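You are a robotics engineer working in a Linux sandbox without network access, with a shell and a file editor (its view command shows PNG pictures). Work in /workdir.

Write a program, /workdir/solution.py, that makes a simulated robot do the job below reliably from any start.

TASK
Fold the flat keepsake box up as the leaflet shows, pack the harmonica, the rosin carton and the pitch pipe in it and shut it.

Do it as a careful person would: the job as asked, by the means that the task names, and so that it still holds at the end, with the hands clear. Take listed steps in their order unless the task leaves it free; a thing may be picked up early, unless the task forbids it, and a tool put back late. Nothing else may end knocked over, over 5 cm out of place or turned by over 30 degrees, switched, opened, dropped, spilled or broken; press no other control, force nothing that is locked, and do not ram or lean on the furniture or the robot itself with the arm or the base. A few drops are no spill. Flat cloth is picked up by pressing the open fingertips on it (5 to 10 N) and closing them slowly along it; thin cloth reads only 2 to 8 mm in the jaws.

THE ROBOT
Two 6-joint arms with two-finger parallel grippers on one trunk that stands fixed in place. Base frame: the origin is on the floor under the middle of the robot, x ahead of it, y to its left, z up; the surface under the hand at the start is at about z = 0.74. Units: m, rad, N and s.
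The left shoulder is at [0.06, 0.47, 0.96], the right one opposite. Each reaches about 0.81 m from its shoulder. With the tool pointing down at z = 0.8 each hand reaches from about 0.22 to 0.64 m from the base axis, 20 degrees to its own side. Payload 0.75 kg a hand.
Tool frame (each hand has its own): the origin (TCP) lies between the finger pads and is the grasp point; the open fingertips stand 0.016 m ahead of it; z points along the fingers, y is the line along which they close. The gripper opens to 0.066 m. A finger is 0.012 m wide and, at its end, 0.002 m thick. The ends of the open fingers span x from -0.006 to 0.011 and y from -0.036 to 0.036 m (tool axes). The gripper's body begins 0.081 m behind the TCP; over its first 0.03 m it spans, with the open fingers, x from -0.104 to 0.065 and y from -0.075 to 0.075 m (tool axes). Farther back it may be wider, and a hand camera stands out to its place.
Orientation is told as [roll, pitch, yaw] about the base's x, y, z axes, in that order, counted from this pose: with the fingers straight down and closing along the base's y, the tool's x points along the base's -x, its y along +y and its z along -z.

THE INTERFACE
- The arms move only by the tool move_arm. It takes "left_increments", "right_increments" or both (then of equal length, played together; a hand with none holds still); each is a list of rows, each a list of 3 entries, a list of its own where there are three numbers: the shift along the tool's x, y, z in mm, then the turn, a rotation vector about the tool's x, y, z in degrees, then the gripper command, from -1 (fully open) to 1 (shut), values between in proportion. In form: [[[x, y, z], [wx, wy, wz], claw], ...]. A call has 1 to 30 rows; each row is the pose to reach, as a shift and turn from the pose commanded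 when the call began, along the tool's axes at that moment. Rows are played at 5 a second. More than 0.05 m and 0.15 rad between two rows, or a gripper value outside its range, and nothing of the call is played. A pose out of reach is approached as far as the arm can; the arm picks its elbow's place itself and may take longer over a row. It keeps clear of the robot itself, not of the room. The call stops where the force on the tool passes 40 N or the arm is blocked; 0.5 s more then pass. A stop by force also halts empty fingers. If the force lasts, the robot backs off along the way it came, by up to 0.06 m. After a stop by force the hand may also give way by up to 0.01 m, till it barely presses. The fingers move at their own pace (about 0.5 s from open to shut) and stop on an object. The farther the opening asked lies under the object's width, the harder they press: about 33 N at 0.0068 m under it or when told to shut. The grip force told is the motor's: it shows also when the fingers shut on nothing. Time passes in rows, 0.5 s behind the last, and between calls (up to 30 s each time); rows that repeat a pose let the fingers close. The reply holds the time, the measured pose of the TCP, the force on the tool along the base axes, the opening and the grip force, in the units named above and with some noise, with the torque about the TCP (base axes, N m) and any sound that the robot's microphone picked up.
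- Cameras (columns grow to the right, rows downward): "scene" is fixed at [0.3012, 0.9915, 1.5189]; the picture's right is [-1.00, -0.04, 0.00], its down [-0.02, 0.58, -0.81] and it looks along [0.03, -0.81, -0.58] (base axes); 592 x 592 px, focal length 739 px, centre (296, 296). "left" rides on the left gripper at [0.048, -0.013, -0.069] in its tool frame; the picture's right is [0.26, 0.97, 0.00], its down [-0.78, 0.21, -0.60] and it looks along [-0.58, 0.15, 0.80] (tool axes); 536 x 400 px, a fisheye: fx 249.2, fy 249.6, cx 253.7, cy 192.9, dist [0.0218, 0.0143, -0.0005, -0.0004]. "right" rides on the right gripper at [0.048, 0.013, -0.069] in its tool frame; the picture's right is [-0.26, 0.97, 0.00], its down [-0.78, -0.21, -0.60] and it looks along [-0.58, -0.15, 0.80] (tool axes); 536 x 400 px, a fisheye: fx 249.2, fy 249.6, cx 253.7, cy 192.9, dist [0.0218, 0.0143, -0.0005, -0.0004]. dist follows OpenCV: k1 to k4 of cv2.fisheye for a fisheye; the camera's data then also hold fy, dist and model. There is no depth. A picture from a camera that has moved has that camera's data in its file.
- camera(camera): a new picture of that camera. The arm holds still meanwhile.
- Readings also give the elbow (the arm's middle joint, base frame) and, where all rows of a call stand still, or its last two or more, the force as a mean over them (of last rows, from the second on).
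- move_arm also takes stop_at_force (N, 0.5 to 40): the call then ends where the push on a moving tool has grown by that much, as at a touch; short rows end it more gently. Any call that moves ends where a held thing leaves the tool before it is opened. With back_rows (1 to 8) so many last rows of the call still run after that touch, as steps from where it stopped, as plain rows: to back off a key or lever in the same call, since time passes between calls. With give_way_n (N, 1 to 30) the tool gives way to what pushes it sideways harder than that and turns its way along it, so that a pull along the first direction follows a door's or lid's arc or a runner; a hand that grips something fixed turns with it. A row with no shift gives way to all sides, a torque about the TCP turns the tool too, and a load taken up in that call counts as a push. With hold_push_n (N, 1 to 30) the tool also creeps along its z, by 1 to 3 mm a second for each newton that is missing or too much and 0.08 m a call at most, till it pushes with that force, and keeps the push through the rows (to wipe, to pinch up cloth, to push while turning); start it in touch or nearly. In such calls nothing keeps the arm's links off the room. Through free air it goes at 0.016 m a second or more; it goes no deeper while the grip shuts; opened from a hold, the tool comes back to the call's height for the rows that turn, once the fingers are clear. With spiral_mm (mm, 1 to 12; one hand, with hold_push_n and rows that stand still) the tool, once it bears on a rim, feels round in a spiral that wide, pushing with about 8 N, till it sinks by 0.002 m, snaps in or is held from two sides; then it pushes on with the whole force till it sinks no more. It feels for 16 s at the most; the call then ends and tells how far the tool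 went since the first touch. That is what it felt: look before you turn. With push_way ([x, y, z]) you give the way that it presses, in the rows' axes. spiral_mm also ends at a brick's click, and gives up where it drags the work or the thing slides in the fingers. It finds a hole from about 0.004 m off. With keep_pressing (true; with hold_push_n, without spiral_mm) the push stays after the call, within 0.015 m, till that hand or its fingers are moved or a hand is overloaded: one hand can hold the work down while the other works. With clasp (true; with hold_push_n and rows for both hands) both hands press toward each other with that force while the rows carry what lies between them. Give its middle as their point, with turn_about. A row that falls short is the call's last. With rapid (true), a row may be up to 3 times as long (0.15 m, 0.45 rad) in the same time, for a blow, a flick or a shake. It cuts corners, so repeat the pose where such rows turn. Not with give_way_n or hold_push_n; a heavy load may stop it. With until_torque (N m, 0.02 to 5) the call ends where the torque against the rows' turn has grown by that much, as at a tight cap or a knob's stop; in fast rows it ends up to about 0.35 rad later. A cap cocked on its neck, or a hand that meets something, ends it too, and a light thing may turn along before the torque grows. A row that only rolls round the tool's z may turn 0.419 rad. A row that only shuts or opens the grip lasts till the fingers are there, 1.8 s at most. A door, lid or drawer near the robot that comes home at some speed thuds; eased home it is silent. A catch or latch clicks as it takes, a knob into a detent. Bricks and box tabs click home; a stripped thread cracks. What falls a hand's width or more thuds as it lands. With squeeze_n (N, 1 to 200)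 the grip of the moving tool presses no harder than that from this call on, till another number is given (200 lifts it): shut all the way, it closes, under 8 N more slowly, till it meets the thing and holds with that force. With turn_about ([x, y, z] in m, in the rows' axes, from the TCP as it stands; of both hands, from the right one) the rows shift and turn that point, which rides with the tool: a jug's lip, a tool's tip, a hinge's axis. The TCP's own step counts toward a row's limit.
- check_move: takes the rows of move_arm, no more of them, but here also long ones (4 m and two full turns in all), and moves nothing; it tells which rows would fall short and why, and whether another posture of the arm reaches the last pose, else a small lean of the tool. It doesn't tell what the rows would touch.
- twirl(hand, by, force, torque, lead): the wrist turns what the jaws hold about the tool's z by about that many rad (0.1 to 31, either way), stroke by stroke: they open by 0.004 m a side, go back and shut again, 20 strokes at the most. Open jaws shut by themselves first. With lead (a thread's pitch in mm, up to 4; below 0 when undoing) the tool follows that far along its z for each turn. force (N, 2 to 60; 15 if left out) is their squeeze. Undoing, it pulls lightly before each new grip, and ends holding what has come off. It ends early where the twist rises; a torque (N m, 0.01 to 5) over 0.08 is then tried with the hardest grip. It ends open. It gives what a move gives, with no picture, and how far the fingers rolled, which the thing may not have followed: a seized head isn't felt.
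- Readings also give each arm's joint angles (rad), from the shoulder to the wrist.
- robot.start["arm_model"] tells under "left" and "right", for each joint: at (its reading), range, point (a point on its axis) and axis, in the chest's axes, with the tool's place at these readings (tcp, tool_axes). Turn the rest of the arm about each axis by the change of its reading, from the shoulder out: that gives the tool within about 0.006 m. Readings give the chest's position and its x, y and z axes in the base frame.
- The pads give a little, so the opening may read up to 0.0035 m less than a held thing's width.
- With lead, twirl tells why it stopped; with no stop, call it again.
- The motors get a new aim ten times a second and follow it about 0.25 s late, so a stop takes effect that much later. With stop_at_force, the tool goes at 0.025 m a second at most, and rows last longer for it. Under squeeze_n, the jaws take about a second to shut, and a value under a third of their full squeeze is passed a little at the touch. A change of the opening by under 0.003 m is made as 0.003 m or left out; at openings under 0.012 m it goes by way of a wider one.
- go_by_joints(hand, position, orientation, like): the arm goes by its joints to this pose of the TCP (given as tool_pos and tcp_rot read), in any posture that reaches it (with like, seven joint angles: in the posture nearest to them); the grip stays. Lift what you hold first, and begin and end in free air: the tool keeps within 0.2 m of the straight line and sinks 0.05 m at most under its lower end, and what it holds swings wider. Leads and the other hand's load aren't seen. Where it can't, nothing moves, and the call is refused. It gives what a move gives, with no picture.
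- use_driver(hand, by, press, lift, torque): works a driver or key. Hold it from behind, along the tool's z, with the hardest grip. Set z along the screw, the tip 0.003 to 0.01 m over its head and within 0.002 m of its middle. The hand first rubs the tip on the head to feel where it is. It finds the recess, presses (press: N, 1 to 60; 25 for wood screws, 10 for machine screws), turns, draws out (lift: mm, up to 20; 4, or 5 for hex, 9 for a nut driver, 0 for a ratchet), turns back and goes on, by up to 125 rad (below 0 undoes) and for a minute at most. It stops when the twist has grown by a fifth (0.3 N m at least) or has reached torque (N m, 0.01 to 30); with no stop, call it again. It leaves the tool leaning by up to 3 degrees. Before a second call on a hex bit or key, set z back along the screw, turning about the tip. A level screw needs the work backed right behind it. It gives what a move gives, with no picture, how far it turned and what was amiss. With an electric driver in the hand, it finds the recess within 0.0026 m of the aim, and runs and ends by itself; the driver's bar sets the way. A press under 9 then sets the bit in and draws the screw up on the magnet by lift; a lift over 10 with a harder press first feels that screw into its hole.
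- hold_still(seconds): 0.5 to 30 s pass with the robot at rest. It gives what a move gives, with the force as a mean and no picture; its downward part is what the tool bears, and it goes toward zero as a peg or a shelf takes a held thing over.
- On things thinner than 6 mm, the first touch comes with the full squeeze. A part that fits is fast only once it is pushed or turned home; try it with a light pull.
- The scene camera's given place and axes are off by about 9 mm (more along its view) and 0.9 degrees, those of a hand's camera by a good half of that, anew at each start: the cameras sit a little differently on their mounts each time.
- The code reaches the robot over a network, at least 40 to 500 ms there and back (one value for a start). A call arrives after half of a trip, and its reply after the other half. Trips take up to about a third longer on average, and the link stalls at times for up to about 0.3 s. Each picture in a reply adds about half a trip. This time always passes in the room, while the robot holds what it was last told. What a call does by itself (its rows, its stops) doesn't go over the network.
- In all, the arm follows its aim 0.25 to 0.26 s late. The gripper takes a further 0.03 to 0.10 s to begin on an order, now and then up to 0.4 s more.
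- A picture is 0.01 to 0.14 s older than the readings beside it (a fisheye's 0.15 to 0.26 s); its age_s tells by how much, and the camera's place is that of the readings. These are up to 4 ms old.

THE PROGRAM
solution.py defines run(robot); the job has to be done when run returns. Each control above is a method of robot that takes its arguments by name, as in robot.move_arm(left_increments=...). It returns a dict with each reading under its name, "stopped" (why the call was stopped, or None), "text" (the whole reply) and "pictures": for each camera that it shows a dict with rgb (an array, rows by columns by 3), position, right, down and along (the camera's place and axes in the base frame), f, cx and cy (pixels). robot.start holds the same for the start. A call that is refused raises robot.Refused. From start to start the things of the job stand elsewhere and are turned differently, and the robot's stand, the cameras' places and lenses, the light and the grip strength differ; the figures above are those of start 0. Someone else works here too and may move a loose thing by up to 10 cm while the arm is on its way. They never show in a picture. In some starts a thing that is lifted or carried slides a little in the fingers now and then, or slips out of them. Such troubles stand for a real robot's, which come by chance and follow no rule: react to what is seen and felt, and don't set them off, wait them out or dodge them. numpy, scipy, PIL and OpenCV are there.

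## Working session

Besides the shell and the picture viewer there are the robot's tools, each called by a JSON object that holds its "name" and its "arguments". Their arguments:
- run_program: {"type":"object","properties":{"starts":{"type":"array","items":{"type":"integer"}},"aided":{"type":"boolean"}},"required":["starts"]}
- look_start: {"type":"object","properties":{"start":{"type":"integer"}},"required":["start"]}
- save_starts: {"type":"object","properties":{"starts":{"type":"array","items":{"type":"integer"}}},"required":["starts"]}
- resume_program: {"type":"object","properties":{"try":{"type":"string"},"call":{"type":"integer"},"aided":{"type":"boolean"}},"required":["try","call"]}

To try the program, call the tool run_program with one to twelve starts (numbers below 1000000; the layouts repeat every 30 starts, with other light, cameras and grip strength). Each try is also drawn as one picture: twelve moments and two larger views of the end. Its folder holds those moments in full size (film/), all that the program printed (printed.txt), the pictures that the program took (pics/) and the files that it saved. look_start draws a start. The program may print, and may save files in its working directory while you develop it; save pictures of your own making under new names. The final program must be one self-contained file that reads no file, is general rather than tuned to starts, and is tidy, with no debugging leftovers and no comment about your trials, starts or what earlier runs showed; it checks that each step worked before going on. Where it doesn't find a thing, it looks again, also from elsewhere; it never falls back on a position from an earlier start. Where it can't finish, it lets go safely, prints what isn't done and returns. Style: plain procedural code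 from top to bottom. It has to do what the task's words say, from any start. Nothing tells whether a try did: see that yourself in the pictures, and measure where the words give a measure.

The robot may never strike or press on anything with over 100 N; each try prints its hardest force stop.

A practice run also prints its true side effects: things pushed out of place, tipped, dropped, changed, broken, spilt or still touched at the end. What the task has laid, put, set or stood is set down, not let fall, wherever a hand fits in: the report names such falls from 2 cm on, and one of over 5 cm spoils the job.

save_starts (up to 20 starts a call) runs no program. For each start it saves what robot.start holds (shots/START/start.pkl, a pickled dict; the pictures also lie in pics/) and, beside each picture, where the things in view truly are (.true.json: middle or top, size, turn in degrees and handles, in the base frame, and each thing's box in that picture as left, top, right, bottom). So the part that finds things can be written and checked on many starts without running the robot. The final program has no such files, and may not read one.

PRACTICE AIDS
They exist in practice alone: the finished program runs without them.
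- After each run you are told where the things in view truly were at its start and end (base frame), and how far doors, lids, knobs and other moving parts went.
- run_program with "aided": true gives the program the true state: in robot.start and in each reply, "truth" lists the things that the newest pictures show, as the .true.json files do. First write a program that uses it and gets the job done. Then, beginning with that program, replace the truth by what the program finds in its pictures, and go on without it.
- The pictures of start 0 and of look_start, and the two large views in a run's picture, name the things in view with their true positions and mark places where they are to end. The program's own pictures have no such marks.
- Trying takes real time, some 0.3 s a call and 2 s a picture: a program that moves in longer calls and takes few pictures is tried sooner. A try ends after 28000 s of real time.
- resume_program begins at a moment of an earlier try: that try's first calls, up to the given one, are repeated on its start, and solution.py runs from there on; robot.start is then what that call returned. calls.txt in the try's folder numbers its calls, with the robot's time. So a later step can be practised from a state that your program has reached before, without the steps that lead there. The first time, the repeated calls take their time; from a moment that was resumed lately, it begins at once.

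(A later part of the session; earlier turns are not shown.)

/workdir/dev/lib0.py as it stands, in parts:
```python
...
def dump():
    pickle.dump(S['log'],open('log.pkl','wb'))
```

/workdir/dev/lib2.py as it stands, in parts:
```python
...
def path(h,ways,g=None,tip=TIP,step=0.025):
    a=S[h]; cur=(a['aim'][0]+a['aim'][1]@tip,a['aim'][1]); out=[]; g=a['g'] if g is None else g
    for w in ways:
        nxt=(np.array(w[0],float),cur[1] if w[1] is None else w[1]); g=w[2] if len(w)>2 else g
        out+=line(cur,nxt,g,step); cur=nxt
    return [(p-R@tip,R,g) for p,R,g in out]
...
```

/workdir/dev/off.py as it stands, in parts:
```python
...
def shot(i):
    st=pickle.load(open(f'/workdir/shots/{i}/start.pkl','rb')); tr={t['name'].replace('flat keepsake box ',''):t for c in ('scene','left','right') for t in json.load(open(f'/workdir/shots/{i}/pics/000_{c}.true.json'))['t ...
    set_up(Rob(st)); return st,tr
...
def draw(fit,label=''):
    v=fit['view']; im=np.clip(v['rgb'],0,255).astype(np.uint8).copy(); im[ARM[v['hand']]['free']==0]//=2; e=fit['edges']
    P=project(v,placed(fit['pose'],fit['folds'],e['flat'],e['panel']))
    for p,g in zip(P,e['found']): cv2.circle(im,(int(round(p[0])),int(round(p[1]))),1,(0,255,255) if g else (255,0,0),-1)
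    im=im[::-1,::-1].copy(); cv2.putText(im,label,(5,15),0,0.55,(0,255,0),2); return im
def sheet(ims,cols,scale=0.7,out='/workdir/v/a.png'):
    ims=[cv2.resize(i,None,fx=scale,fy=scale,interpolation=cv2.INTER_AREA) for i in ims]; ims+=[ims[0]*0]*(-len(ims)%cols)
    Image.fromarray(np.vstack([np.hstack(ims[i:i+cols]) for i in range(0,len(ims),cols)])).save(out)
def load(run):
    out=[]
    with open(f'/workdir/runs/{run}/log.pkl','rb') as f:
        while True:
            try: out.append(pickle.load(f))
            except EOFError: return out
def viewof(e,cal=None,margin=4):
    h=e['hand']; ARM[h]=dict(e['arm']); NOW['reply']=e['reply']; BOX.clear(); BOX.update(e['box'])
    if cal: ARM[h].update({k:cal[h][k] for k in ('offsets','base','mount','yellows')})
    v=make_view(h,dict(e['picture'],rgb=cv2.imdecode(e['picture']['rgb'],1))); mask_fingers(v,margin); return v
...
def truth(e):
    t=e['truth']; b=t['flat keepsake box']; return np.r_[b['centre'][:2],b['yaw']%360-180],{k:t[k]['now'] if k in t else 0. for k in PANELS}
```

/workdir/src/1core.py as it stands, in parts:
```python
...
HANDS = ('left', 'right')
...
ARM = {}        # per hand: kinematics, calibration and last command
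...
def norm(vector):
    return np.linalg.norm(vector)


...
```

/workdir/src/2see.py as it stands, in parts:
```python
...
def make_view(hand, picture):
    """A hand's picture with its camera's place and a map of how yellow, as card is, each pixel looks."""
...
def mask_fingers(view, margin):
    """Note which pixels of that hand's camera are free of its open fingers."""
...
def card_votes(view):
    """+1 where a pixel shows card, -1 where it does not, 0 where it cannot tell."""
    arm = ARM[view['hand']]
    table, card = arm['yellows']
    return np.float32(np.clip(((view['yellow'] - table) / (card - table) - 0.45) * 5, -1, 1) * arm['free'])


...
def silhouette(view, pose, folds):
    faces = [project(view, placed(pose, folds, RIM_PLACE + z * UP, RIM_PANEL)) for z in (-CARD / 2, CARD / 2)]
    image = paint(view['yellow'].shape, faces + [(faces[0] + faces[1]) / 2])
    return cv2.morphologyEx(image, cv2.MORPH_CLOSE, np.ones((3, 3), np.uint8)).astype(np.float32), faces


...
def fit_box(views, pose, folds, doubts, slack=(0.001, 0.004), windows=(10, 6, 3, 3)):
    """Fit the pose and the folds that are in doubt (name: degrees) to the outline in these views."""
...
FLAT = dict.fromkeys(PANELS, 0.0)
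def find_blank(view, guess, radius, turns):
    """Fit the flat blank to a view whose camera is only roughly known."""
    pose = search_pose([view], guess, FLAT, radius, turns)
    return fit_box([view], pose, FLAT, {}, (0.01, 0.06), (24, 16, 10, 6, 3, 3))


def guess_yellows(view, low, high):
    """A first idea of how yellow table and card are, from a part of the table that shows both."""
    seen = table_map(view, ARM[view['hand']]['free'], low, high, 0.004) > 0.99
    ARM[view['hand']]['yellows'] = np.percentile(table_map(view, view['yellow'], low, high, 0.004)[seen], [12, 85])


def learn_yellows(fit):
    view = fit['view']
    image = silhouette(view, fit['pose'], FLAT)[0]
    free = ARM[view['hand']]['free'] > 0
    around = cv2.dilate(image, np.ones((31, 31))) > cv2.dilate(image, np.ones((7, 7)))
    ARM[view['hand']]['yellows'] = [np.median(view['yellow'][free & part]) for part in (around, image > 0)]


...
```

```bash
cd /workdir; cat > dev/v1.py <<'E'
exec(open('/workdir/dev/off.py').read())
import collections
for run in sorted(glob.glob('/workdir/runs/07[58]*/log.pkl')):
    r=run.split('/')[3]
    try: L=load(r)
    except Exception as ex: print(r,'ERR',ex); continue
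    print(r,len(L),dict(collections.Counter(e['tag'] for e in L)))
E
python3 dev/v1.py; sed -n '/CHECKPOINT pack/,$p' runs/078_start40/notes.txt | grep -E 'look|Trouble|Error' | cut -c1-200
```

```text
075_start32 75 {'calibrate': 26, 'room': 8, 'far': 14, 'near': 27}
075_start35 136 {'calibrate': 26, 'room': 6, 'far': 14, 'near': 30, 'ears': 3, 'front': 5, 'flap': 7, 'nwing': 6, 'fwing': 9, 'stand': 11, 'pack': 15, 'shut': 4}
075_start37 108 {'calibrate': 26, 'room': 6, 'far': 9, 'near': 9, 'ears': 3, 'front': 5, 'flap': 7, 'nwing': 4, 'fwing': 14, 'stand': 25}
075_start41 108 {'calibrate': 26, 'room': 6, 'far': 12, 'near': 9, 'ears': 3, 'front': 5, 'flap': 7, 'nwing': 4, 'fwing': 7, 'stand': 6, 'pack': 19, 'shut': 4}
075_start51 135 {'calibrate': 26, 'room': 8, 'far': 9, 'near': 11, 'ears': 3, 'front': 9, 'flap': 10, 'nwing': 6, 'fwing': 21, 'stand': 7, 'pack': 21, 'shut': 4}
075_start54 125 {'calibrate': 26, 'room': 24, 'far': 11, 'near': 11, 'ears': 3, 'front': 5, 'flap': 7, 'nwing': 6, 'fwing': 7, 'stand': 6, 'pack': 15, 'shut': 4}
078_start40 136 {'calibrate': 26, 'room': 6, 'far': 12, 'near': 9, 'ears': 3, 'front': 5, 'flap': 7, 'nwing': 6, 'fwing': 9, 'stand': 6, 'pack': 15, 'shut': 32}
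078_start42 41 {'calibrate': 41}
078_start44 91 {'calibrate': 26, 'room': 6, 'far': 20, 'near': 39}
078_start48 89 {'calibrate': 26, 'room': 6, 'far': 16, 'near': 41}
[1153 2017s 3631s] look 0.21 [ 0.366 -0.045 -4.543] [  0.765 -25.558   1.457] backW=37~3.4/38 lid=41~3.0/16 flap=101~5.0/73 farWg=62~2.0/59 nearWg=61~3.8/58
[1159 2034s 3647s] look 0.37 [ 0.37  -0.03  -6.039] [  4.653 -10.965  -0.039] backW=36~2.7/38 lid=34~2.5/16 flap=101~5.0/73 farWg=61~1.8/59 nearWg=62~3.3/58
[1165 2049s 3667s] look 0.40 [ 0.371 -0.027 -6.756] [ 6.197 -8.315 -0.756] backW=39~2.4/38 lid=19~3.1/16 flap=101~5.0/73 farWg=57~2.1/59 nearWg=55~1.4/58
[1171 2066s 3684s] look 0.25 [ 0.356 -0.145 -6.669] [  -9.224 -126.441   -0.669] backW=78~4.3/38 lid=28~4.7/16 flap=101~5.0/73 farWg=59~1.8/59 nearWg=60~4.0/58
    look_at_lid('left', LID_HIGH)
  File "solution.py", line 1580, in look_at_lid
    look(hand, [(-0.12, -0.05), (0.12, 0.02)], (0, -0.07), doubts, 0.36, guesses)
  File "solution.py", line 907, in look
    raise RuntimeError('the box was lost from sight')
RuntimeError: the box was lost from sight
[1185 2096s 3718s] look 0.63 [ 0.37  -0.018 -6.174] [ 4.633  1.283 -0.174] backW=27~2.0/38 lid=27~3.2/16 flap=98~1.9/73 farWg=54~1.9/59 nearWg=54~3.5/58
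[1200 2129s 3767s] look 0.41 [ 0.398 -0.072 16.935] [ 37.872 -30.881  -0.065] backW=27~2.0/38 lid=27~2.0/16 flap=98~2.0/73 farWg=54~2.0/59
[1203 2132s 3771s] look 0.55 [ 0.365 -0.038 16.772] [ 4.653  3.002 -0.228] backW=29~1.2/38 lid=28~1.7/16 flap=98~2.0/73 farWg=54~2.0/59 nearWg=54~1.9/58
[1240 2210s 3905s] look 0.24 [ 0.368 -0.049 -3.271] [  1.847 -30.31    1.729] backW=47~3.7/38 lid=33~3.6/19 flap=98~5.0/70 farWg=62~1.9/58 nearWg=62~3.8/59
[1246 2227s 3924s] look 0.39 [ 0.372 -0.027 -4.991] [ 5.732 -8.126  0.009] backW=36~2.8/38 lid=33~2.4/19 flap=98~5.0/70 farWg=58~1.9/58 nearWg=62~3.4/59
[1252 2242s 3951s] look 0.41 [ 0.374 -0.023 -5.559] [ 7.624 -4.212 -0.559] backW=34~2.4/38 lid=28~3.1/19 flap=98~5.0/70 farWg=57~2.0/58 nearWg=55~1.4/59
[1258 2259s 3970s] look 0.09 [ 0.334 -0.166 24.072] [ -32.022 -146.668   29.072] lid=63~4.8/19 flap=98~5.0/70 farWg=88~4.0/58 nearWg=88~4.0/59 backW=55~5.1/38
    look_at_lid('left', LID_HIGH)
  File "solution.py", line 1580, in look_at_lid
    look(hand, [(-0.12, -0.05), (0.12, 0.02)], (0, -0.07), doubts, 0.36, guesses)
  File "solution.py", line 907, in look
    raise RuntimeError('the box was lost from sight')
RuntimeError: the box was lost from sight
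[1272 2289s 4005s] look 0.53 [ 0.372 -0.017 -5.146] [ 6.261  2.105 -0.146] backW=35~2.4/38 lid=23~3.5/19 flap=98~5.0/70 farWg=57~1.9/58 nearWg=56~3.4/59
[1287 2322s 4049s] look 0.25 [ 0.397 -0.072 16.329] [ 37.005 -31.842  -0.671] lid=23~2.0/19 flap=98~2.0/70
[1290 2324s 4053s] look 0.71 [ 0.365 -0.038 17.087] [4.929 1.554 0.087] lid=23~2.0/19 flap=98~2.0/70
[1328 2405s 4200s] look 0.25 [ 0.371 -0.049  1.327] [  5.584 -31.339   0.327] backW=39~3.3/38 lid=43~3.0/19 flap=98~5.0/71 farWg=60~1.9/58 nearWg=60~3.8/60
[1334 2421s 4224s] look 0.36 [ 0.373 -0.026  0.241] [ 7.836 -8.006 -0.759] backW=35~2.6/38 lid=35~2.3/19 flap=98~5.0/71 farWg=59~1.8/58 nearWg=62~3.4/60
[1340 2438s 4243s] look 0.42 [ 0.372 -0.03   0.427] [  6.571 -11.858  -0.573] backW=47~2.9/38 lid=14~3.6/19 flap=98~5.0/71 farWg=58~1.9/58 nearWg=59~1.4/60
[1347 2455s 4265s] look 0.15 [ 0.372 -0.15   0.329] [   6.616 -132.327   -0.671] backW=75~5.1/38 lid=36~5.8/19 flap=98~5.0/71 farWg=58~2.0/58 nearWg=60~4.0/60
    look_at_lid('left', LID_HIGH)
  File "solution.py", line 1580, in look_at_lid
    look(hand, [(-0.12, -0.05), (0.12, 0.02)], (0, -0.07), doubts, 0.36, guesses)
  File "solution.py", line 907, in look
    raise RuntimeError('the box was lost from sight')
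RuntimeError: the box was lost from sight
```

```bash
cd /workdir; cat > dev/v2.py <<'E'
exec(open('/workdir/dev/off.py').read())
L=[e for e in load('078_start40') if e['tag']=='shut']
ims=[]
for i in (0,1,6,10):
    e=L[i]; v=viewof(e); p,f=truth(e)
    im=np.clip(v['rgb'],0,255).astype(np.uint8).copy()
    s=silhouette(v,p,f)[0]; c,_=cv2.findContours(s.astype(np.uint8),cv2.RETR_LIST,cv2.CHAIN_APPROX_NONE)
    vo=cv2.cvtColor(((card_votes(v)+1)*127).astype(np.uint8),cv2.COLOR_GRAY2RGB); cv2.drawContours(vo,c,-1,(255,0,0),1)
    ims+=[im[::-1,::-1].copy(),vo[::-1,::-1].copy()]; print(e['hand'],e['n'],ARM[e['hand']]['yellows'])
sheet(ims,4,0.8)
E
python3 dev/v2.py
```

```text
left 1150 [np.float32(0.24201645), np.float32(0.42638478)]
left 1153 [np.float32(0.24201645), np.float32(0.42638478)]
left 1168 [np.float32(0.24201645), np.float32(0.42638478)]
right 1200 [np.float32(0.21339528), np.float32(0.39760613)]
```

View /workdir/v/a.png

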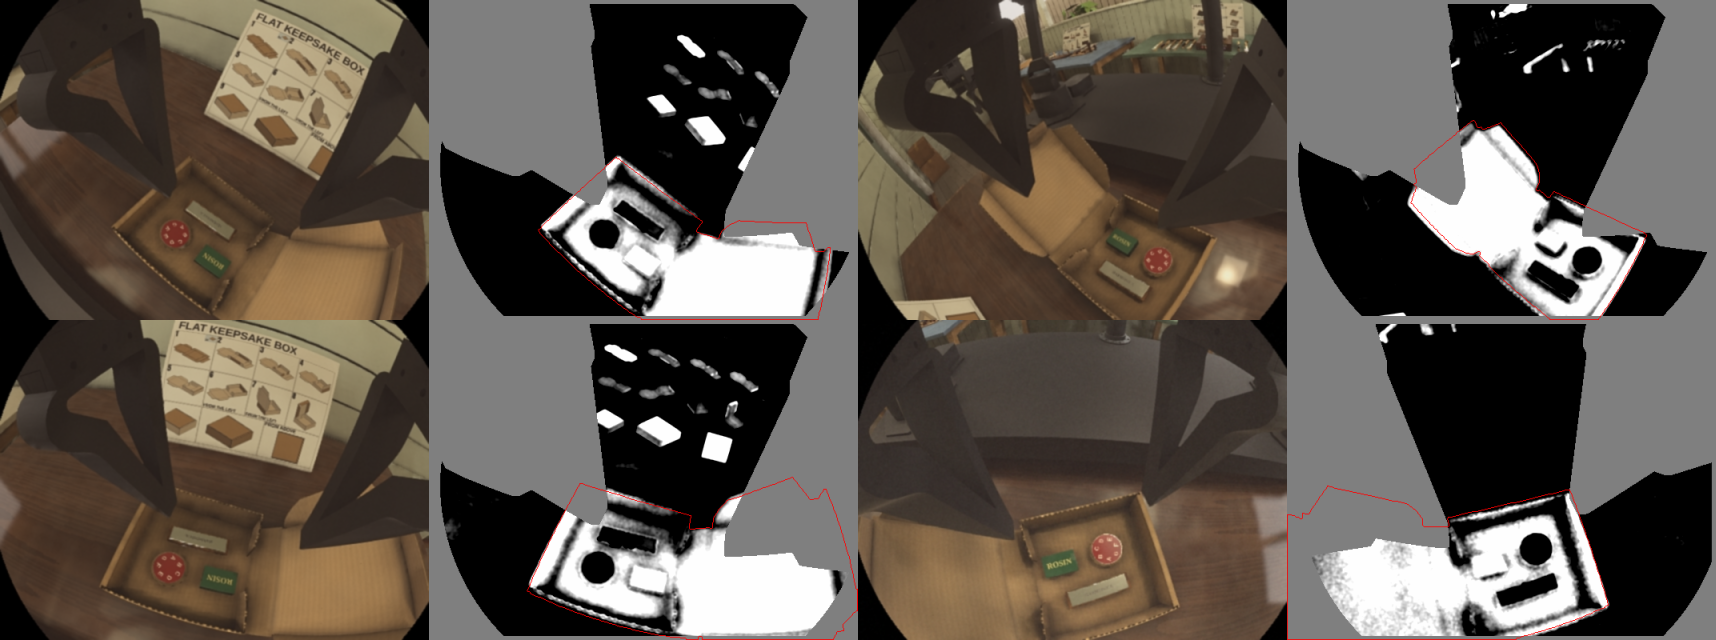

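```bash
cd /workdir; cat > dev/v3.py <<'E'
exec(open('/workdir/dev/off.py').read())
out={}
for r in ['075_start32','075_start35','075_start37','075_start41','075_start51','075_start54','078_start40','078_start44','078_start48']:
    L=[e for e in load(r) if e['tag']!='calibrate']
    for h in HANDS:
        card=[];tab=[];dark=[];raw=[]
        for e in [e for e in L if e['hand']==h and e['tag'] not in ('pack','shut')][::2]:
            v=viewof(e); p,f=truth(e); s=silhouette(v,p,f)[0]; free=ARM[h]['free']>0
            rgb=cv2.GaussianBlur(cv2.imdecode(e['picture']['rgb'],1).astype(np.float32),(0,0),1.2)
            ins=(cv2.erode(s,np.ones((15,15)))>0)&free; ring=(cv2.dilate(s,np.ones((61,61)))>cv2.dilate(s,np.ones((17,17))))&free
            card.append(rgb[ins][::5]); tab.append(rgb[ring][::5])
            rr,cc=np.indices(s.shape); inside=np.hypot(cc-v['cx'],rr-v['cy'])<230
            dark.append(np.percentile(rgb[inside],1,axis=0))
        if not card: continue
        card=np.vstack(card);tab=np.vstack(tab); out[r,h]=(card,tab,np.median(dark,0),ARM[h]['yellows'])
        def prof(x): return ' '.join('%4.0f'%np.median(x[(x[:,1]>a)&(x[:,1]<=a+10),1]-x[(x[:,1]>a)&(x[:,1]<=a+10),2]) if ((x[:,1]>a)&(x[:,1]<=a+10)).sum()>60 else '   -' for a in range(25,135,10))
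        print(r[-7:],h[0],'dark',np.median(dark,0).round(),np.round(ARM[h]['yellows'],2),'\n   card',prof(card),'| G',np.percentile(card[:,1],[2,50]).round(),'\n   tabl',prof(tab),'| G',np.percentile(tab[:,1],[2,50,98]).round())
pickle.dump(out,open('/tmp/cols.pkl','wb'))
E
python3 dev/v3.py
```

```text
start32 l dark [49. 41. 37.] [0.2  0.38] 
   card    -    -    -    -    -    -    -   32   37   41   44 | G [ 97. 128.] 
   tabl    -    -   10   13   15   16   18   20   22   22    - | G [ 51.  68. 129.]
start32 r dark [45. 37. 34.] [0.2  0.38] 
   card    -    -   12   13   15   18   27   30   35   39   43 | G [ 59. 123.] 
   tabl    -    5    6   13   14   15   23   28   32   37   41 | G [ 40.  78. 155.]
start35 l dark [46. 42. 39.] [0.16 0.32] 
   card    -    -    9   13   17   20   23   27   31   34   37 | G [ 63. 133.] 
   tabl    -    4    6    9   12   13   14   14   16   13   13 | G [ 46.  77. 188.]
start35 r dark [44. 37. 33.] [0.2  0.36] 
   card    -    8   12   16   20   23   27   31   36   39   42 | G [ 51. 118.] 
   tabl    4    5    9   12   13   14   24   30   31   16   41 | G [ 37.  66. 154.]
start37 l dark [49. 42. 39.] [0.21 0.37] 
   card    -    -    -    -    -    -    -    -    -    -    - | G [134. 156.] 
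   tabl    -    -    -   13   15   16   16   16   19   20    - | G [ 66.  81. 193.]
start37 r dark [52. 44. 40.] [0.19 0.37] 
   card    -    -   10   15   20   23   26   29   34   37   41 | G [ 71. 154.] 
   tabl    -    4    5    9   14   15   14   15   17   11    4 | G [ 45.  85. 146.]
start41 l dark [52. 42. 39.] [0.18 0.33] 
   card    -    -   11   14   18   21   25   29   32   36   39 | G [ 63. 125.] 
   tabl    -    3    5   12   13   15   15   16   18   19   21 | G [ 45.  82. 167.]
start41 r dark [51. 44. 41.] [0.17 0.34] 
   card    -    6   10   14   18   21   25   29   33   37   40 | G [ 69. 134.] 
   tabl    -    4    5   11   13   14   13   14   16   17   16 | G [ 45.  75. 150.]
start51 l dark [45. 39. 35.] [0.21 0.38] 
   card    -    -   13   16   21   24   28   32   36   40   44 | G [ 62. 136.] 
   tabl    -    -    9   13   15   16   17   19   28   23   23 | G [ 47.  70. 192.]
start51 r dark [46. 38. 34.] [0.21 0.39] 
   card    -    9   13   17   21   25   28   33   37   42   45 | G [ 57. 128.] 
   tabl    3    5    8   13   15   15   16   17    8    9   19 | G [ 40.  70. 123.]
start54 l dark [48. 40. 37.] [0.2  0.37] 
   card    -    -    9   14   17   21   24   28   33   37   41 | G [ 70. 153.] 
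   tabl    -    -    6   12   15   16   18   19   20   21   23 | G [ 63.  80. 125.]
start54 r dark [52. 43. 39.] [0.21 0.38] 
   card    -    7   11   16   20   24   27   31   35   40   44 | G [ 63. 136.] 
   tabl    -    5    6   13   15   16   16   17   17    9    8 | G [ 44.  74. 128.]
start40 l dark [45. 36. 31.] [0.24 0.43] 
   card    -    -   15   20   23   28   32   36   41   45   48 | G [ 61. 115.] 
   tabl    5    7   12   15   17   18   20   25   25   26   27 | G [ 36.  66. 175.]
start40 r dark [52. 43. 39.] [0.21 0.4 ] 
   card    -    6   10   15   20   24   28   32   36   41   46 | G [ 65. 138.] 
   tabl    -    4    6   12   15   17   18   19   21   22   23 | G [ 42.  74. 153.]
start44 l dark [58. 48. 43.] [0.19 0.34] 
   card    -    -    -    -    -    -    -    -   31   37   40 | G [114. 137.] 
   tabl    -    5    5   11   14   15   16   18   18   20    - | G [ 46.  79. 144.]
start44 r dark [48. 39. 34.] [0.18 0.34] 
   card    -    -    -    -   19   22   25   29   33   38   41 | G [ 98. 136.] 
   tabl    -    5    9   12   14   14   15   15   16   17   18 | G [ 40.  66. 101.]
start48 l dark [50. 43. 40.] [0.19 0.36] 
   card    -    -    -    -    -    -    -   31   34   39   42 | G [105. 126.] 
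   tabl    -    -    5   12   14   15   17   18   35   22   23 | G [ 56.  72. 182.]
start48 r dark [50. 43. 38.] [0.22 0.41] 
   card    -    -    -    -    -   25   28   33   37   42   46 | G [100. 143.] 
   tabl    -    5    6   15   17   18   19   20   21   23   25 | G [ 46.  78. 119.]
```

```bash
cd /workdir; cat > dev/v4.py <<'E'
import pickle,numpy as np
out=pickle.load(open('/tmp/cols.pkl','rb'))
for (r,h),(card,tab,dark,y) in out.items():
    if h=='left' and r[-2:] not in ('40','35'): continue
    def prof(x,i,j): return ' '.join('%4.0f'%np.median(x[m,i]-x[m,j]) if (m:=(x[:,1]>a)&(x[:,1]<=a+10)).sum()>60 else '   -' for a in range(35,105,10))
    print(r[-7:],h[0],'card RG',prof(card,0,1),' GB',prof(card,1,2)); print('          tabl RG',prof(tab,0,1),' GB',prof(tab,1,2))
E
python3 dev/v4.py
```

```text
start32 r card RG    -   22   22   23   24   26   28  GB    -   12   13   15   18   27   30
          tabl RG   10   11   21   23   23   24   27  GB    5    6   13   14   15   23   28
start35 l card RG    -    9   11   13   14   16   18  GB    -    9   13   17   20   23   27
          tabl RG    7    9   11   14   14   13   10  GB    4    6    9   12   13   14   14
start35 r card RG   11   14   17   19   22   24   26  GB    8   12   16   20   23   27   31
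          tabl RG    9   15   19   19   20   22   26  GB    5    9   12   13   14   24   30
start37 r card RG    -   13   17   21   23   24   26  GB    -   10   15   20   23   26   29
          tabl RG    8    9   15   21   23   14   14  GB    4    5    9   14   15   14   15
start41 r card RG   10   13   16   20   23   25   28  GB    6   10   14   18   21   25   29
          tabl RG    8    8   19   22   23   15   15  GB    4    5   11   13   14   13   14
start51 r card RG   13   16   20   24   26   28   31  GB    9   13   17   21   25   28   33
          tabl RG   10   15   22   24   24   21   20  GB    5    8   13   15   15   16   17
start54 r card RG   12   15   19   24   27   29   32  GB    7   11   16   20   24   27   31
          tabl RG    9   10   21   25   26   18   19  GB    5    6   13   15   16   16   17
start40 l card RG    -   18   22   24   28   30   31  GB    -   15   20   23   28   32   36
          tabl RG   13   18   22   23   23   23   23  GB    7   12   15   17   18   20   25
start40 r card RG   11   14   17   21   24   27   29  GB    6   10   15   20   24   28   32
          tabl RG   11   12   20   22   23   23   23  GB    4    6   12   15   17   18   19
start44 r card RG    -    -    -   22   24   26   28  GB    -    -    -   19   22   25   29
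          tabl RG   11   18   21   22   22   21   21  GB    5    9   12   14   14   15   15
start48 r card RG    -    -    -    -   24   26   29  GB    -    -    -    -   25   28   33
          tabl RG    8    8   20   22   24   23   16  GB    5    6   15   17   18   19   20
```

```bash
cd /workdir; cat > dev/v5.py <<'E'
exec(open('/workdir/dev/off.py').read())
RUNS=['075_start32','075_start35','075_start37','075_start41','075_start51','075_start54','078_start40','078_start44','078_start48']
G=[]
for r in RUNS:
    L=[e for e in load(r) if e['tag']!='calibrate']
    groups=[]
    for e in L:
        if groups and groups[-1][-1]['hand']==e['hand'] and np.allclose(groups[-1][-1]['box']['pose'],e['box']['pose']) and groups[-1][-1]['box']['folds']==e['box']['folds'] and e['n']-groups[-1][-1]['n']<=5: groups[-1].append(e)
        else: groups.append([e])
    for g in groups:
        if g[0]['tag'] in ('stand','pack','shut'):
            p,f=truth(g[-1])
            print(r[-7:],g[0]['tag'],g[0]['hand'][0],[e['n'] for e in g],((g[0]['box']['pose']-p)*[1000,1000,1]).round(),[round(f[k]) for k in ('back wall','lid','flap')],[round(g[0]['box']['folds'][k]) for k in ('back wall','lid','flap')])
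E
python3 dev/v5.py | grep -v 'pack l \[[0-9]*\] ' | cut -c1-130
```

```text
start35 stand r [1048] [ 0. -4.  0.] [1, 0, 89] [0, 0, 89]
start35 stand r [1072, 1075] [-1. -0. -2.] [20, -14, 89] [18, 2, 89]
start35 stand r [1100, 1103] [-2. -0. -2.] [24, -14, 89] [18, 2, 87]
start35 stand r [1114] [0. 1. 0.] [24, -14, 89] [15, -2, 88]
start35 stand r [1138, 1142] [-1.  1. -3.] [27, -12, 89] [18, 2, 88]
start35 stand r [1153] [-2.  7.  0.] [27, -12, 89] [17, 0, 87]
start35 stand l [1176, 1179] [-1.  3. -0.] [27, -3, 89] [37, 8, 87]
start35 pack l [1182, 1186] [-1.  5. -1.] [27, -3, 89] [28, 7, 87]
start35 pack l [1200, 1204, 1207] [-1.  5. -1.] [35, -3, 89] [28, 7, 87]
start35 pack l [1210, 1213] [-0.  4. -1.] [35, -3, 89] [30, 5, 86]
start35 pack l [1228, 1231, 1234] [-0.  4. -1.] [35, -3, 89] [30, 5, 86]
start35 pack l [1237, 1240] [-1.  5. -1.] [35, -3, 89] [27, 9, 86]
start35 pack l [1253, 1256, 1259] [-1.  5. -1.] [35, -3, 89] [27, 9, 86]
start35 shut l [1292, 1295] [-4.  7.  4.] [90, 60, 85] [91, 61, 86]
start35 shut r [1313, 1317] [-3.  4.  0.] [91, 90, 91] [87, 85, 80]
start37 stand r [887] [ -5. -13.   0.] [0, 0, 83] [0, 0, 82]
start37 stand r [914, 917, 920, 923, 927, 930, 933, 937] [ 350. -382. -111.] [-2, -1, 83] [18, 2, 82]
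start37 stand r [949, 952, 955, 958, 962, 965, 968, 972] [ 350. -383. -111.] [-2, -1, 83] [18, 2, 82]
start37 stand r [984, 987, 990, 993, 997, 1000, 1004, 1008] [ 349. -384. -111.] [-2, -1, 83] [18, 2, 82]
start41 stand r [849] [-6. -1. -1.] [0, 0, 85] [0, 0, 84]
start41 stand r [874, 878] [-6. -4. -2.] [18, -2, 85] [18, 2, 84]
start41 stand r [889] [-7.  0.  0.] [18, -2, 85] [14, 4, 81]
start41 stand l [912, 915] [-8. -0. -1.] [36, 9, 85] [37, 8, 81]
start41 pack l [929, 933, 936] [-5.  2. -0.] [35, 9, 85] [29, 15, 80]
start41 pack l [939, 942] [-5.  2. -0.] [35, 9, 85] [32, 13, 82]
start41 pack l [957, 961, 964] [-5.  2. -0.] [35, 9, 85] [32, 13, 82]
start41 pack l [967, 970] [-5.  2. -0.] [35, 9, 85] [32, 13, 83]
start41 pack l [985, 989, 992] [-5.  2. -0.] [35, 9, 85] [32, 13, 83]
start41 pack l [995, 999] [-5.  2. -0.] [35, 9, 85] [33, 12, 83]
start41 pack l [1012, 1015, 1018] [-5.  2. -0.] [35, 9, 85] [33, 12, 83]
start41 shut l [1052, 1055] [-10.   9.   6.] [91, 63, 79] [91, 61, 83]
start41 shut r [1073, 1077] [-8.  3. -1.] [91, 90, 90] [89, 85, 75]
start51 stand r [1107] [ 3. -8.  0.] [0, 0, 82] [0, 0, 83]
start51 stand r [1131, 1134] [ 1. -5. -4.] [19, -2, 82] [18, 2, 82]
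start51 stand r [1145] [-1. 11.  0.] [20, -2, 82] [16, 4, 79]
start51 stand r [1156] [1. 3. 0.] [20, -2, 82] [16, 4, 79]
start51 stand l [1178, 1181] [ 4. -2. -0.] [20, 9, 82] [37, 8, 79]
start51 pack l [1184, 1188] [ 6. -2. -0.] [36, 9, 82] [35, 9, 77]
start51 pack l [1198, 1201, 1205, 1208] [ 6. -2. -0.] [36, 9, 82] [35, 9, 77]
start51 pack l [1211, 1215] [ 5. -2. -0.] [36, 9, 82] [31, 15, 75]
start51 pack l [1229, 1233, 1236] [ 5. -2. -0.] [36, 9, 82] [31, 15, 75]
start51 pack l [1239, 1243] [ 5. -2. -0.] [36, 9, 82] [32, 14, 75]
start51 pack l [1257, 1261, 1264] [ 5. -3. -0.] [36, 9, 82] [32, 14, 75]
start51 pack l [1267, 1270] [ 5. -3. -0.] [36, 9, 82] [31, 15, 74]
start51 pack l [1284, 1288, 1291] [ 5. -3. -0.] [36, 9, 82] [31, 15, 74]
start51 shut l [1324, 1327] [14. -0. -0.] [91, 62, 76] [91, 61, 73]
start51 shut r [1345, 1349] [ 3.  3. -1.] [91, 90, 90] [86, 85, 70]
start54 stand r [990] [ 2. -1.  0.] [0, 0, 84] [0, 0, 85]
start54 stand r [1014, 1018] [ 2. -1. -3.] [18, -2, 84] [18, 2, 83]
start54 stand r [1029] [1. 6. 1.] [18, -2, 84] [13, 6, 80]
start54 stand l [1051, 1054] [2. 4. 1.] [36, 9, 84] [37, 8, 80]
start54 pack l [1057, 1060] [4. 6. 0.] [36, 9, 84] [12, 16, 85]
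start54 pack l [1074, 1077, 1080] [4. 6. 0.] [36, 9, 84] [12, 16, 85]
start54 pack l [1083, 1087] [4. 6. 0.] [36, 9, 84] [14, 18, 91]
start54 pack l [1101, 1104, 1107] [4. 6. 0.] [36, 9, 84] [14, 18, 91]
start54 pack l [1110, 1113] [3. 5. 0.] [36, 9, 84] [25, 17, 103]
start54 pack l [1127, 1130, 1133] [3. 5. 0.] [36, 9, 84] [25, 17, 103]
start54 shut l [1166, 1169] [1. 8. 1.] [91, 62, 77] [91, 61, 104]
start54 shut r [1187, 1191] [1. 7. 1.] [91, 90, 90] [86, 85, 104]
start40 stand r [964] [ 0. -1.  0.] [0, 0, 86] [0, 0, 87]
start40 stand r [989, 993] [ 0. -3. -3.] [18, -2, 86] [18, 2, 87]
start40 stand r [1006] [2. 3. 0.] [18, -2, 86] [11, 8, 84]
start40 stand l [1028, 1031] [4. 2. 0.] [18, 9, 86] [37, 8, 84]
start40 pack l [1034, 1038] [ 7.  1. -0.] [36, 9, 86] [25, 5, 92]
start40 pack l [1052, 1056, 1059] [ 7.  1. -0.] [36, 9, 86] [25, 5, 92]
start40 pack l [1062, 1066] [ 8.  2. -0.] [36, 9, 86] [24, 23, 99]
start40 pack l [1080, 1084, 1087] [ 8.  2. -0.] [36, 9, 86] [24, 23, 99]
start40 pack l [1090, 1093] [ 6.  2. -0.] [36, 9, 86] [25, 21, 101]
start40 pack l [1107, 1111, 1114] [ 6.  2. -0.] [36, 9, 86] [25, 21, 101]
start40 shut l [1150, 1153, 1156, 1159] [  3. -20.  23.] [38, 16, 73] [91, 61, 101]
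start40 shut l [1162, 1165] [  5. -11.  -0.] [38, 16, 73] [91, 61, 101]
start40 shut l [1168, 1171] [ 6. -8. -1.] [38, 16, 73] [91, 61, 101]
start40 shut l [1182, 1185] [ 6. -8. -1.] [38, 16, 73] [91, 61, 101]
start40 shut r [1200] [3. 4. 0.] [38, 16, 73] [27, 27, 98]
start40 shut r [1203] [ 38. -31.  -0.] [38, 16, 73] [27, 27, 98]
start40 shut l [1237, 1240, 1243, 1246] [ -1. -19.  22.] [38, 19, 70] [91, 61, 98]
start40 shut l [1249, 1252] [ 6. -8.  0.] [38, 19, 70] [91, 61, 98]
start40 shut l [1255, 1258] [ 8. -4. -1.] [38, 19, 70] [91, 61, 98]
start40 shut l [1269, 1272] [ 8. -4. -1.] [38, 19, 70] [91, 61, 98]
start40 shut r [1287, 1290] [3. 3. 0.] [38, 19, 70] [35, 23, 98]
start40 shut l [1325, 1328, 1331, 1334] [ -0. -20.  16.] [38, 19, 71] [91, 61, 98]
start40 shut l [1337, 1340] [ 8. -8. -1.] [38, 19, 71] [91, 61, 98]
start40 shut l [1343, 1347] [  7. -12.  -1.] [38, 19, 71] [91, 61, 98]
```

```bash
cd /workdir; cat > dev/v6.py <<'E'
exec(open('/workdir/dev/off.py').read())
RUNS=['075_start35','075_start41','075_start51','075_start54','078_start40']
def cases():
    if os.path.exists('/tmp/cases.pkl'): return pickle.load(open('/tmp/cases.pkl','rb'))
    C=[]
    want={'075_start35':[(1072,1075),(1114,),(1153,),(1176,1179),(1256,1259),(1292,1295),(1313,1317)],
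          '075_start41':[(874,878),(889,),(912,915),(1015,1018),(1052,1055),(1073,1077)],
          '075_start51':[(1131,1134),(1145,),(1178,1181),(1288,1291),(1324,1327),(1345,1349)],
          '075_start54':[(1014,1018),(1029,),(1051,1054),(1077,1080),(1104,1107),(1130,1133),(1166,1169),(1187,1191)],
          '078_start40':[(989,993),(1006,),(1028,1031),(1056,1059),(1111,1114),(1150,1153),(1156,1159),(1162,1165),(1168,1171),(1182,1185),(1200,),(1203,),(1237,1240),(1243,1246),(1255,1258),(1287,),(1290,),(1325,1328),(1343,1347)]}
    for r,gs in want.items():
        L={e['n']:e for e in load(r)}
        for g in gs: C.append((r,[L[n] for n in g]))
    pickle.dump(C,open('/tmp/cases.pkl','wb')); return C
def tru(g):
    p,f=truth(g[-1])
    if g[-1]['tag'] in ('stand','pack') and f['lid']>5 or (g[-1]['n'] in (1179,)): f['back wall']=36
    return p,f
if __name__=='__main__':
  ims=[]
  for r,g in cases():
    views=[viewof(e) for e in g]; p,f=tru(g)
    fit=fit_box(views,p,f,{'back wall': 10, 'lid': 10, 'flap': 5, 'far wing': 4, 'near wing': 4})
    print(r[-2:],g[0]['tag'],g[0]['hand'][0],g[0]['n'],len(g),'%.2f'%fit['share'],((fit['pose']-p)*[1000,1000,1]).round(),[(round(fit['folds'][k]),round(f[k])) for k in ('back wall','lid','flap')])
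    if g[0]['n'] in (1051,1104,1028,1150) :
        for st,ed in fit['all']: ims.append(draw(dict(view=st[0],pose=st[1],folds=st[2],edges=ed),str(g[0]['n'])))
  sheet(ims,4,0.8)
E
python3 dev/v6.py
```

```text
35 stand r 1072 2 0.75 [0. 2. 0.] [(16, 20), (-9, -14), (88, 89)]
35 stand r 1114 1 0.78 [ 2.  4. -0.] [(20, 24), (-8, -14), (89, 89)]
35 stand r 1153 1 0.76 [ 0.  3. -0.] [(26, 27), (-13, -12), (89, 89)]
35 stand l 1176 2 0.69 [-0.  4. -1.] [(33, 36), (1, -3), (89, 89)]
35 pack l 1256 2 0.63 [-0.  4. -0.] [(32, 35), (3, -3), (88, 89)]
35 shut l 1292 2 0.93 [-1.  3. -1.] [(88, 90), (64, 60), (80, 85)]
35 shut r 1313 2 0.84 [-2.  5.  1.] [(86, 91), (93, 90), (91, 91)]
41 stand r 874 2 0.80 [-5. -0.  1.] [(14, 18), (4, -2), (82, 85)]
41 stand r 889 1 0.83 [-7. -0. -1.] [(18, 18), (-2, -2), (85, 85)]
41 stand l 912 2 0.58 [-5.  2. -0.] [(35, 36), (8, 9), (84, 85)]
41 pack l 1015 2 0.55 [-5.  2. -0.] [(36, 36), (8, 9), (85, 85)]
41 shut l 1052 2 0.91 [-6. -1. -1.] [(89, 91), (65, 63), (75, 79)]
41 shut r 1073 2 0.81 [-6.  2. -0.] [(86, 91), (93, 90), (90, 90)]
51 stand r 1131 2 0.76 [ 4. -3. -0.] [(17, 19), (2, -2), (81, 82)]
51 stand r 1145 1 0.82 [ 5. -3. -0.] [(20, 20), (-2, -2), (82, 82)]
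51 stand l 1178 2 0.65 [ 6. -3. -0.] [(37, 36), (10, 9), (79, 82)]
51 pack l 1288 2 0.64 [ 6. -3.  0.] [(39, 36), (8, 9), (79, 82)]
51 shut l 1324 2 0.86 [ 2. -3. -0.] [(86, 91), (67, 62), (70, 76)]
51 shut r 1345 2 0.86 [ 3. -2. -1.] [(85, 91), (94, 90), (90, 90)]
54 stand r 1014 2 0.73 [4. 4. 0.] [(15, 18), (4, -2), (81, 84)]
54 stand r 1029 1 0.79 [2. 4. 1.] [(18, 18), (-2, -2), (84, 84)]
54 stand l 1051 2 0.64 [4. 6. 0.] [(36, 36), (9, 9), (80, 84)]
54 pack l 1077 2 0.60 [4. 6. 1.] [(38, 36), (7, 9), (81, 84)]
54 pack l 1104 2 0.58 [4. 6. 0.] [(38, 36), (7, 9), (80, 84)]
54 pack l 1130 2 0.61 [4. 5. 0.] [(38, 36), (6, 9), (82, 84)]
54 shut l 1166 2 0.91 [ 2.  6. -0.] [(87, 91), (66, 62), (70, 77)]
54 shut r 1187 2 0.85 [2. 6. 1.] [(86, 91), (93, 90), (90, 90)]
40 stand r 989 2 0.78 [ 5.  1. -0.] [(13, 18), (6, -2), (85, 86)]
40 stand r 1006 1 0.79 [4. 1. 0.] [(18, 18), (-2, -2), (86, 86)]
40 stand l 1028 2 0.58 [7. 1. 0.] [(39, 36), (7, 9), (83, 86)]
40 pack l 1056 2 0.53 [8. 2. 0.] [(38, 36), (9, 9), (83, 86)]
40 pack l 1111 2 0.59 [7. 1. 0.] [(38, 36), (8, 9), (83, 86)]
40 shut l 1150 2 0.64 [ 6.  2. -1.] [(40, 38), (13, 16), (70, 73)]
40 shut l 1156 2 0.72 [ 7.  1. -1.] [(41, 38), (12, 16), (71, 73)]
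40 shut l 1162 2 0.66 [ 7.  1. -1.] [(41, 38), (10, 16), (70, 73)]
40 shut l 1168 2 0.57 [ 6.  1. -1.] [(37, 38), (17, 16), (72, 73)]
40 shut l 1182 2 0.66 [ 5.  2. -0.] [(39, 38), (14, 16), (68, 73)]
40 shut r 1200 1 0.80 [4. 2. 0.] [(38, 38), (16, 16), (73, 73)]
40 shut r 1203 1 0.54 [4. 2. 0.] [(35, 38), (20, 16), (73, 73)]
40 shut l 1237 2 0.58 [ 7.  1. -0.] [(41, 38), (15, 19), (68, 70)]
40 shut l 1243 2 0.75 [ 7.  2. -0.] [(41, 38), (16, 19), (69, 70)]
40 shut l 1255 2 0.58 [ 6.  2. -0.] [(39, 38), (18, 19), (70, 70)]
40 shut r 1287 1 0.75 [4. 1. 0.] [(38, 38), (19, 19), (70, 70)]
40 shut r 1290 1 0.78 [5. 2. 0.] [(38, 38), (18, 19), (70, 70)]
40 shut l 1325 2 0.58 [ 7.  2. -1.] [(42, 38), (14, 19), (68, 71)]
40 shut l 1343 2 0.55 [ 6.  2. -0.] [(41, 38), (15, 19), (70, 71)]
```

View /workdir/v/a.png

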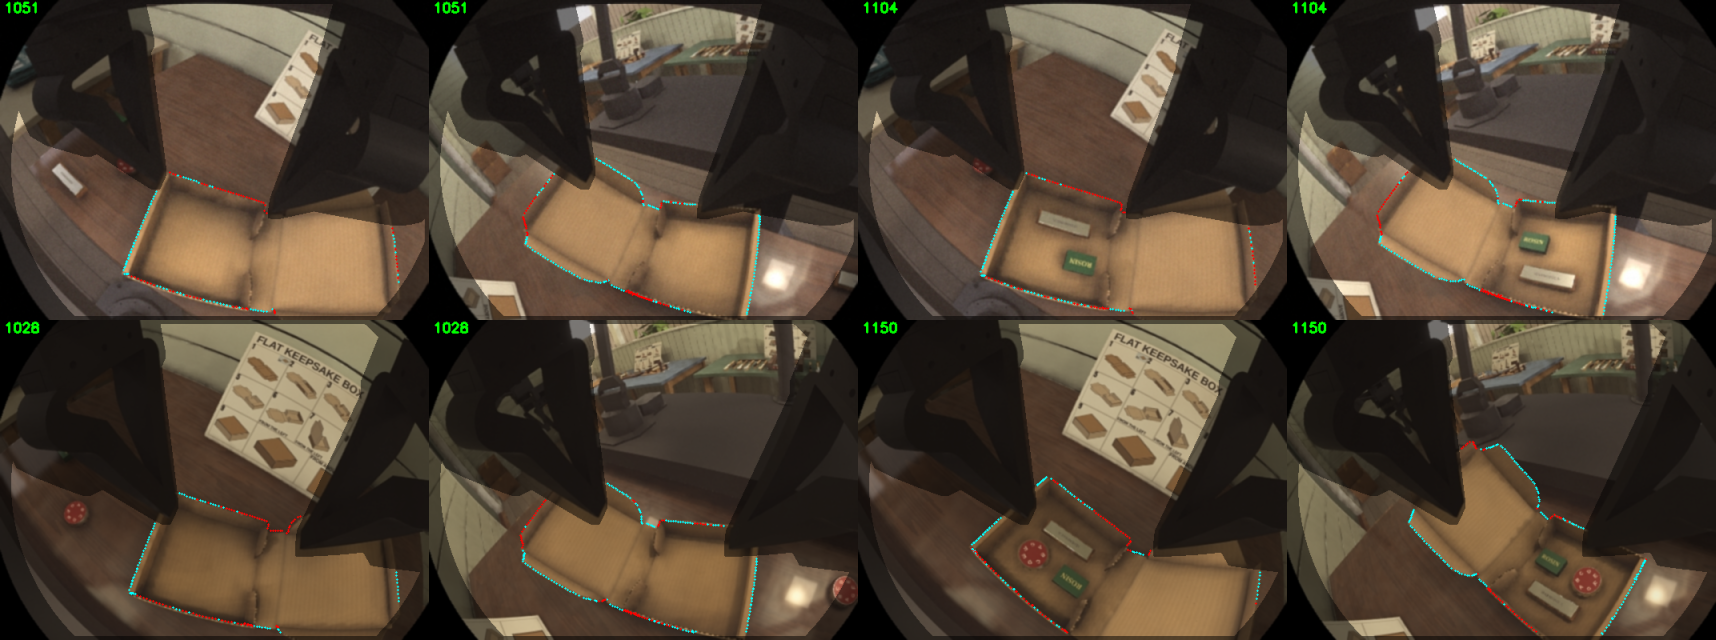

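```bash
cd /workdir; cat > dev/v7.py <<'E'
exec(open('/workdir/dev/v6.py').read().replace("__name__=='__main__'","0"))
C=cases()
def mkvotes(c,g):
    def card_votes(view):
        arm = ARM[view['hand']]; table, card = arm['yellows']
        return np.float32(np.clip(((view['yellow'] - table) / (card - table) - c) * g, -1, 1) * arm['free'])
    return card_votes
res={}
V=[(0.45,5),(0.35,5),(0.3,5),(0.25,6),(0.35,4)]
for r,g in C:
    views=[viewof(e) for e in g]; p,f=tru(g)
    for v in V:
        card_votes=mkvotes(*v)
        fit=fit_box(views,p+[0.004,0.003,1],f,{'back wall': 10, 'lid': 10, 'flap': 5, 'far wing': 4, 'near wing': 4})
        s=[silhouette(w,p,f)[0] for w in views]; vo=[card_votes(w) for w in views]; fr=ARM[g[0]['hand']]['free']>0
        ins=np.mean(np.concatenate([a[(cv2.erode(b,np.ones((5,5)))>0)&fr] for a,b in zip(vo,s)]))
        ring=np.mean(np.concatenate([a[(cv2.dilate(b,np.ones((61,61)))>cv2.dilate(b,np.ones((15,15))))&fr] for a,b in zip(vo,s)]))
        res.setdefault(v,[]).append((fit['share'],abs(fit['folds']['back wall']-f['back wall']),abs(fit['folds']['back wall']+fit['folds']['lid']-f['lid']-f['back wall']),ins,ring))
for v in V:
    a=np.array(res[v]); print(v,'share',np.percentile(a[:,0],[0,10,50]).round(2),'bw',np.percentile(a[:,1],[50,100]).round(1),'swing',np.percentile(a[:,2],[50,100]).round(1),'in',np.percentile(a[:,3],[0,50]).round(2),'ring',np.percentile(a[:,4],[50,100]).round(2))
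E
time python3 dev/v7.py
```

```text
(0.45, 5) share [0.51 0.57 0.73] bw [2.3 5.8] swing [0.8 3.4] in [0.4  0.69] ring [-1.   -0.94]
(0.35, 5) share [0.66 0.72 0.81] bw [2.1 5.8] swing [0.8 2.9] in [0.57 0.79] ring [-0.99 -0.93]
(0.3, 5) share [0.71 0.77 0.84] bw [2.1 5.8] swing [0.8 3.2] in [0.63 0.83] ring [-0.97 -0.91]
(0.25, 6) share [0.82 0.83 0.86] bw [2.1 5.9] swing [0.8 3. ] in [0.69 0.87] ring [-0.96 -0.89]
(0.35, 4) share [0.65 0.68 0.79] bw [2.2 6. ] swing [0.8 3.3] in [0.55 0.78] ring [-0.98 -0.92]
real	0m24.071s
user	0m24.098s
sys	0m0.148s
```

```bash
cd /workdir; cat > dev/v8.py <<'E'
exec(open('/workdir/dev/off.py').read())
def mkvotes(c,g):
    def card_votes(view):
        arm = ARM[view['hand']]; table, card = arm['yellows']
        return np.float32(np.clip(((view['yellow'] - table) / (card - table) - c) * g, -1, 1) * arm['free'])
    return card_votes
rows=[]
ids=sorted(int(x) for x in os.listdir('/workdir/shots'))[int(sys.argv[1])::2]
for i in ids:
    st,tr=shot(i); b=tr['flat keepsake box']; p=np.r_[b['centre'][:2],b['yaw']%360-180]
    o=[]
    for c,g in ((0.45,5),(0.28,6)):
        card_votes=mkvotes(c,g)
        view = make_view('right', st['pictures']['right']); mask_fingers(view, 14); guess_yellows(view, (0.2, -0.55), (0.55, 0.2))
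        for _ in range(2):
            fit = find_blank(view, np.array([0.37, -0.13, 0]), 0.26, np.arange(-60, 61, 4)); learn_yellows(fit)
        s=silhouette(fit['view'],fit['pose'],FLAT)[0]; fr=ARM['right']['free']>0; vo=card_votes(view)
        ring=vo[(cv2.dilate(s,np.ones((61,61)))>cv2.dilate(s,np.ones((11,11))))&fr].mean()
        o+=[fit['share'],norm(fit['pose'][:2]-p[:2])*1000,ring]
    rows.append(o)
    if o[3]<0.8 or o[5]>-0.85 or abs(o[1]-o[4])>8: print(i,np.round(o,2),np.round(ARM['right']['yellows'],2))
print(np.percentile(rows,[0,50,100],axis=0).round(2))
E
export OMP_NUM_THREADS=1 OPENBLAS_NUM_THREADS=1; (python3 dev/v8.py 0 > /tmp/o0 2>&1 &  python3 dev/v8.py 1 > /tmp/o1 2>&1; wait); cat /tmp/o0 /tmp/o1
```

```text
4 [ 0.92 10.37 -0.88  0.9  11.52 -0.83] [0.2  0.37]
12 [ 0.93  8.61 -0.93  0.91  8.22 -0.83] [0.16 0.29]
42 [ 0.93  5.8  -0.9   0.9   5.89 -0.82] [0.22 0.39]
1021 [ 0.94 12.33 -0.9   0.87 13.54 -0.79] [0.15 0.31]
[[ 0.9   1.59 -1.    0.82  1.63 -0.99]
 [ 0.94  6.83 -0.99  0.92  6.37 -0.93]
 [ 0.96 22.03 -0.88  0.96 21.99 -0.79]]
1 [ 0.94  9.71 -0.9   0.87  9.72 -0.82] [0.18 0.34]
27 [ 0.92  7.44 -0.94  0.84  6.72 -0.83] [0.16 0.33]
1022 [ 0.94 17.5  -0.92  0.91 16.95 -0.85] [0.22 0.4 ]
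1032 [ 0.93  2.51 -0.93  0.89  2.65 -0.85] [0.21 0.38]
[[ 0.89  1.05 -1.    0.84  1.06 -1.  ]
 [ 0.94  7.02 -0.99  0.91  6.48 -0.94]
 [ 0.96 22.76 -0.9   0.95 21.63 -0.82]]
```

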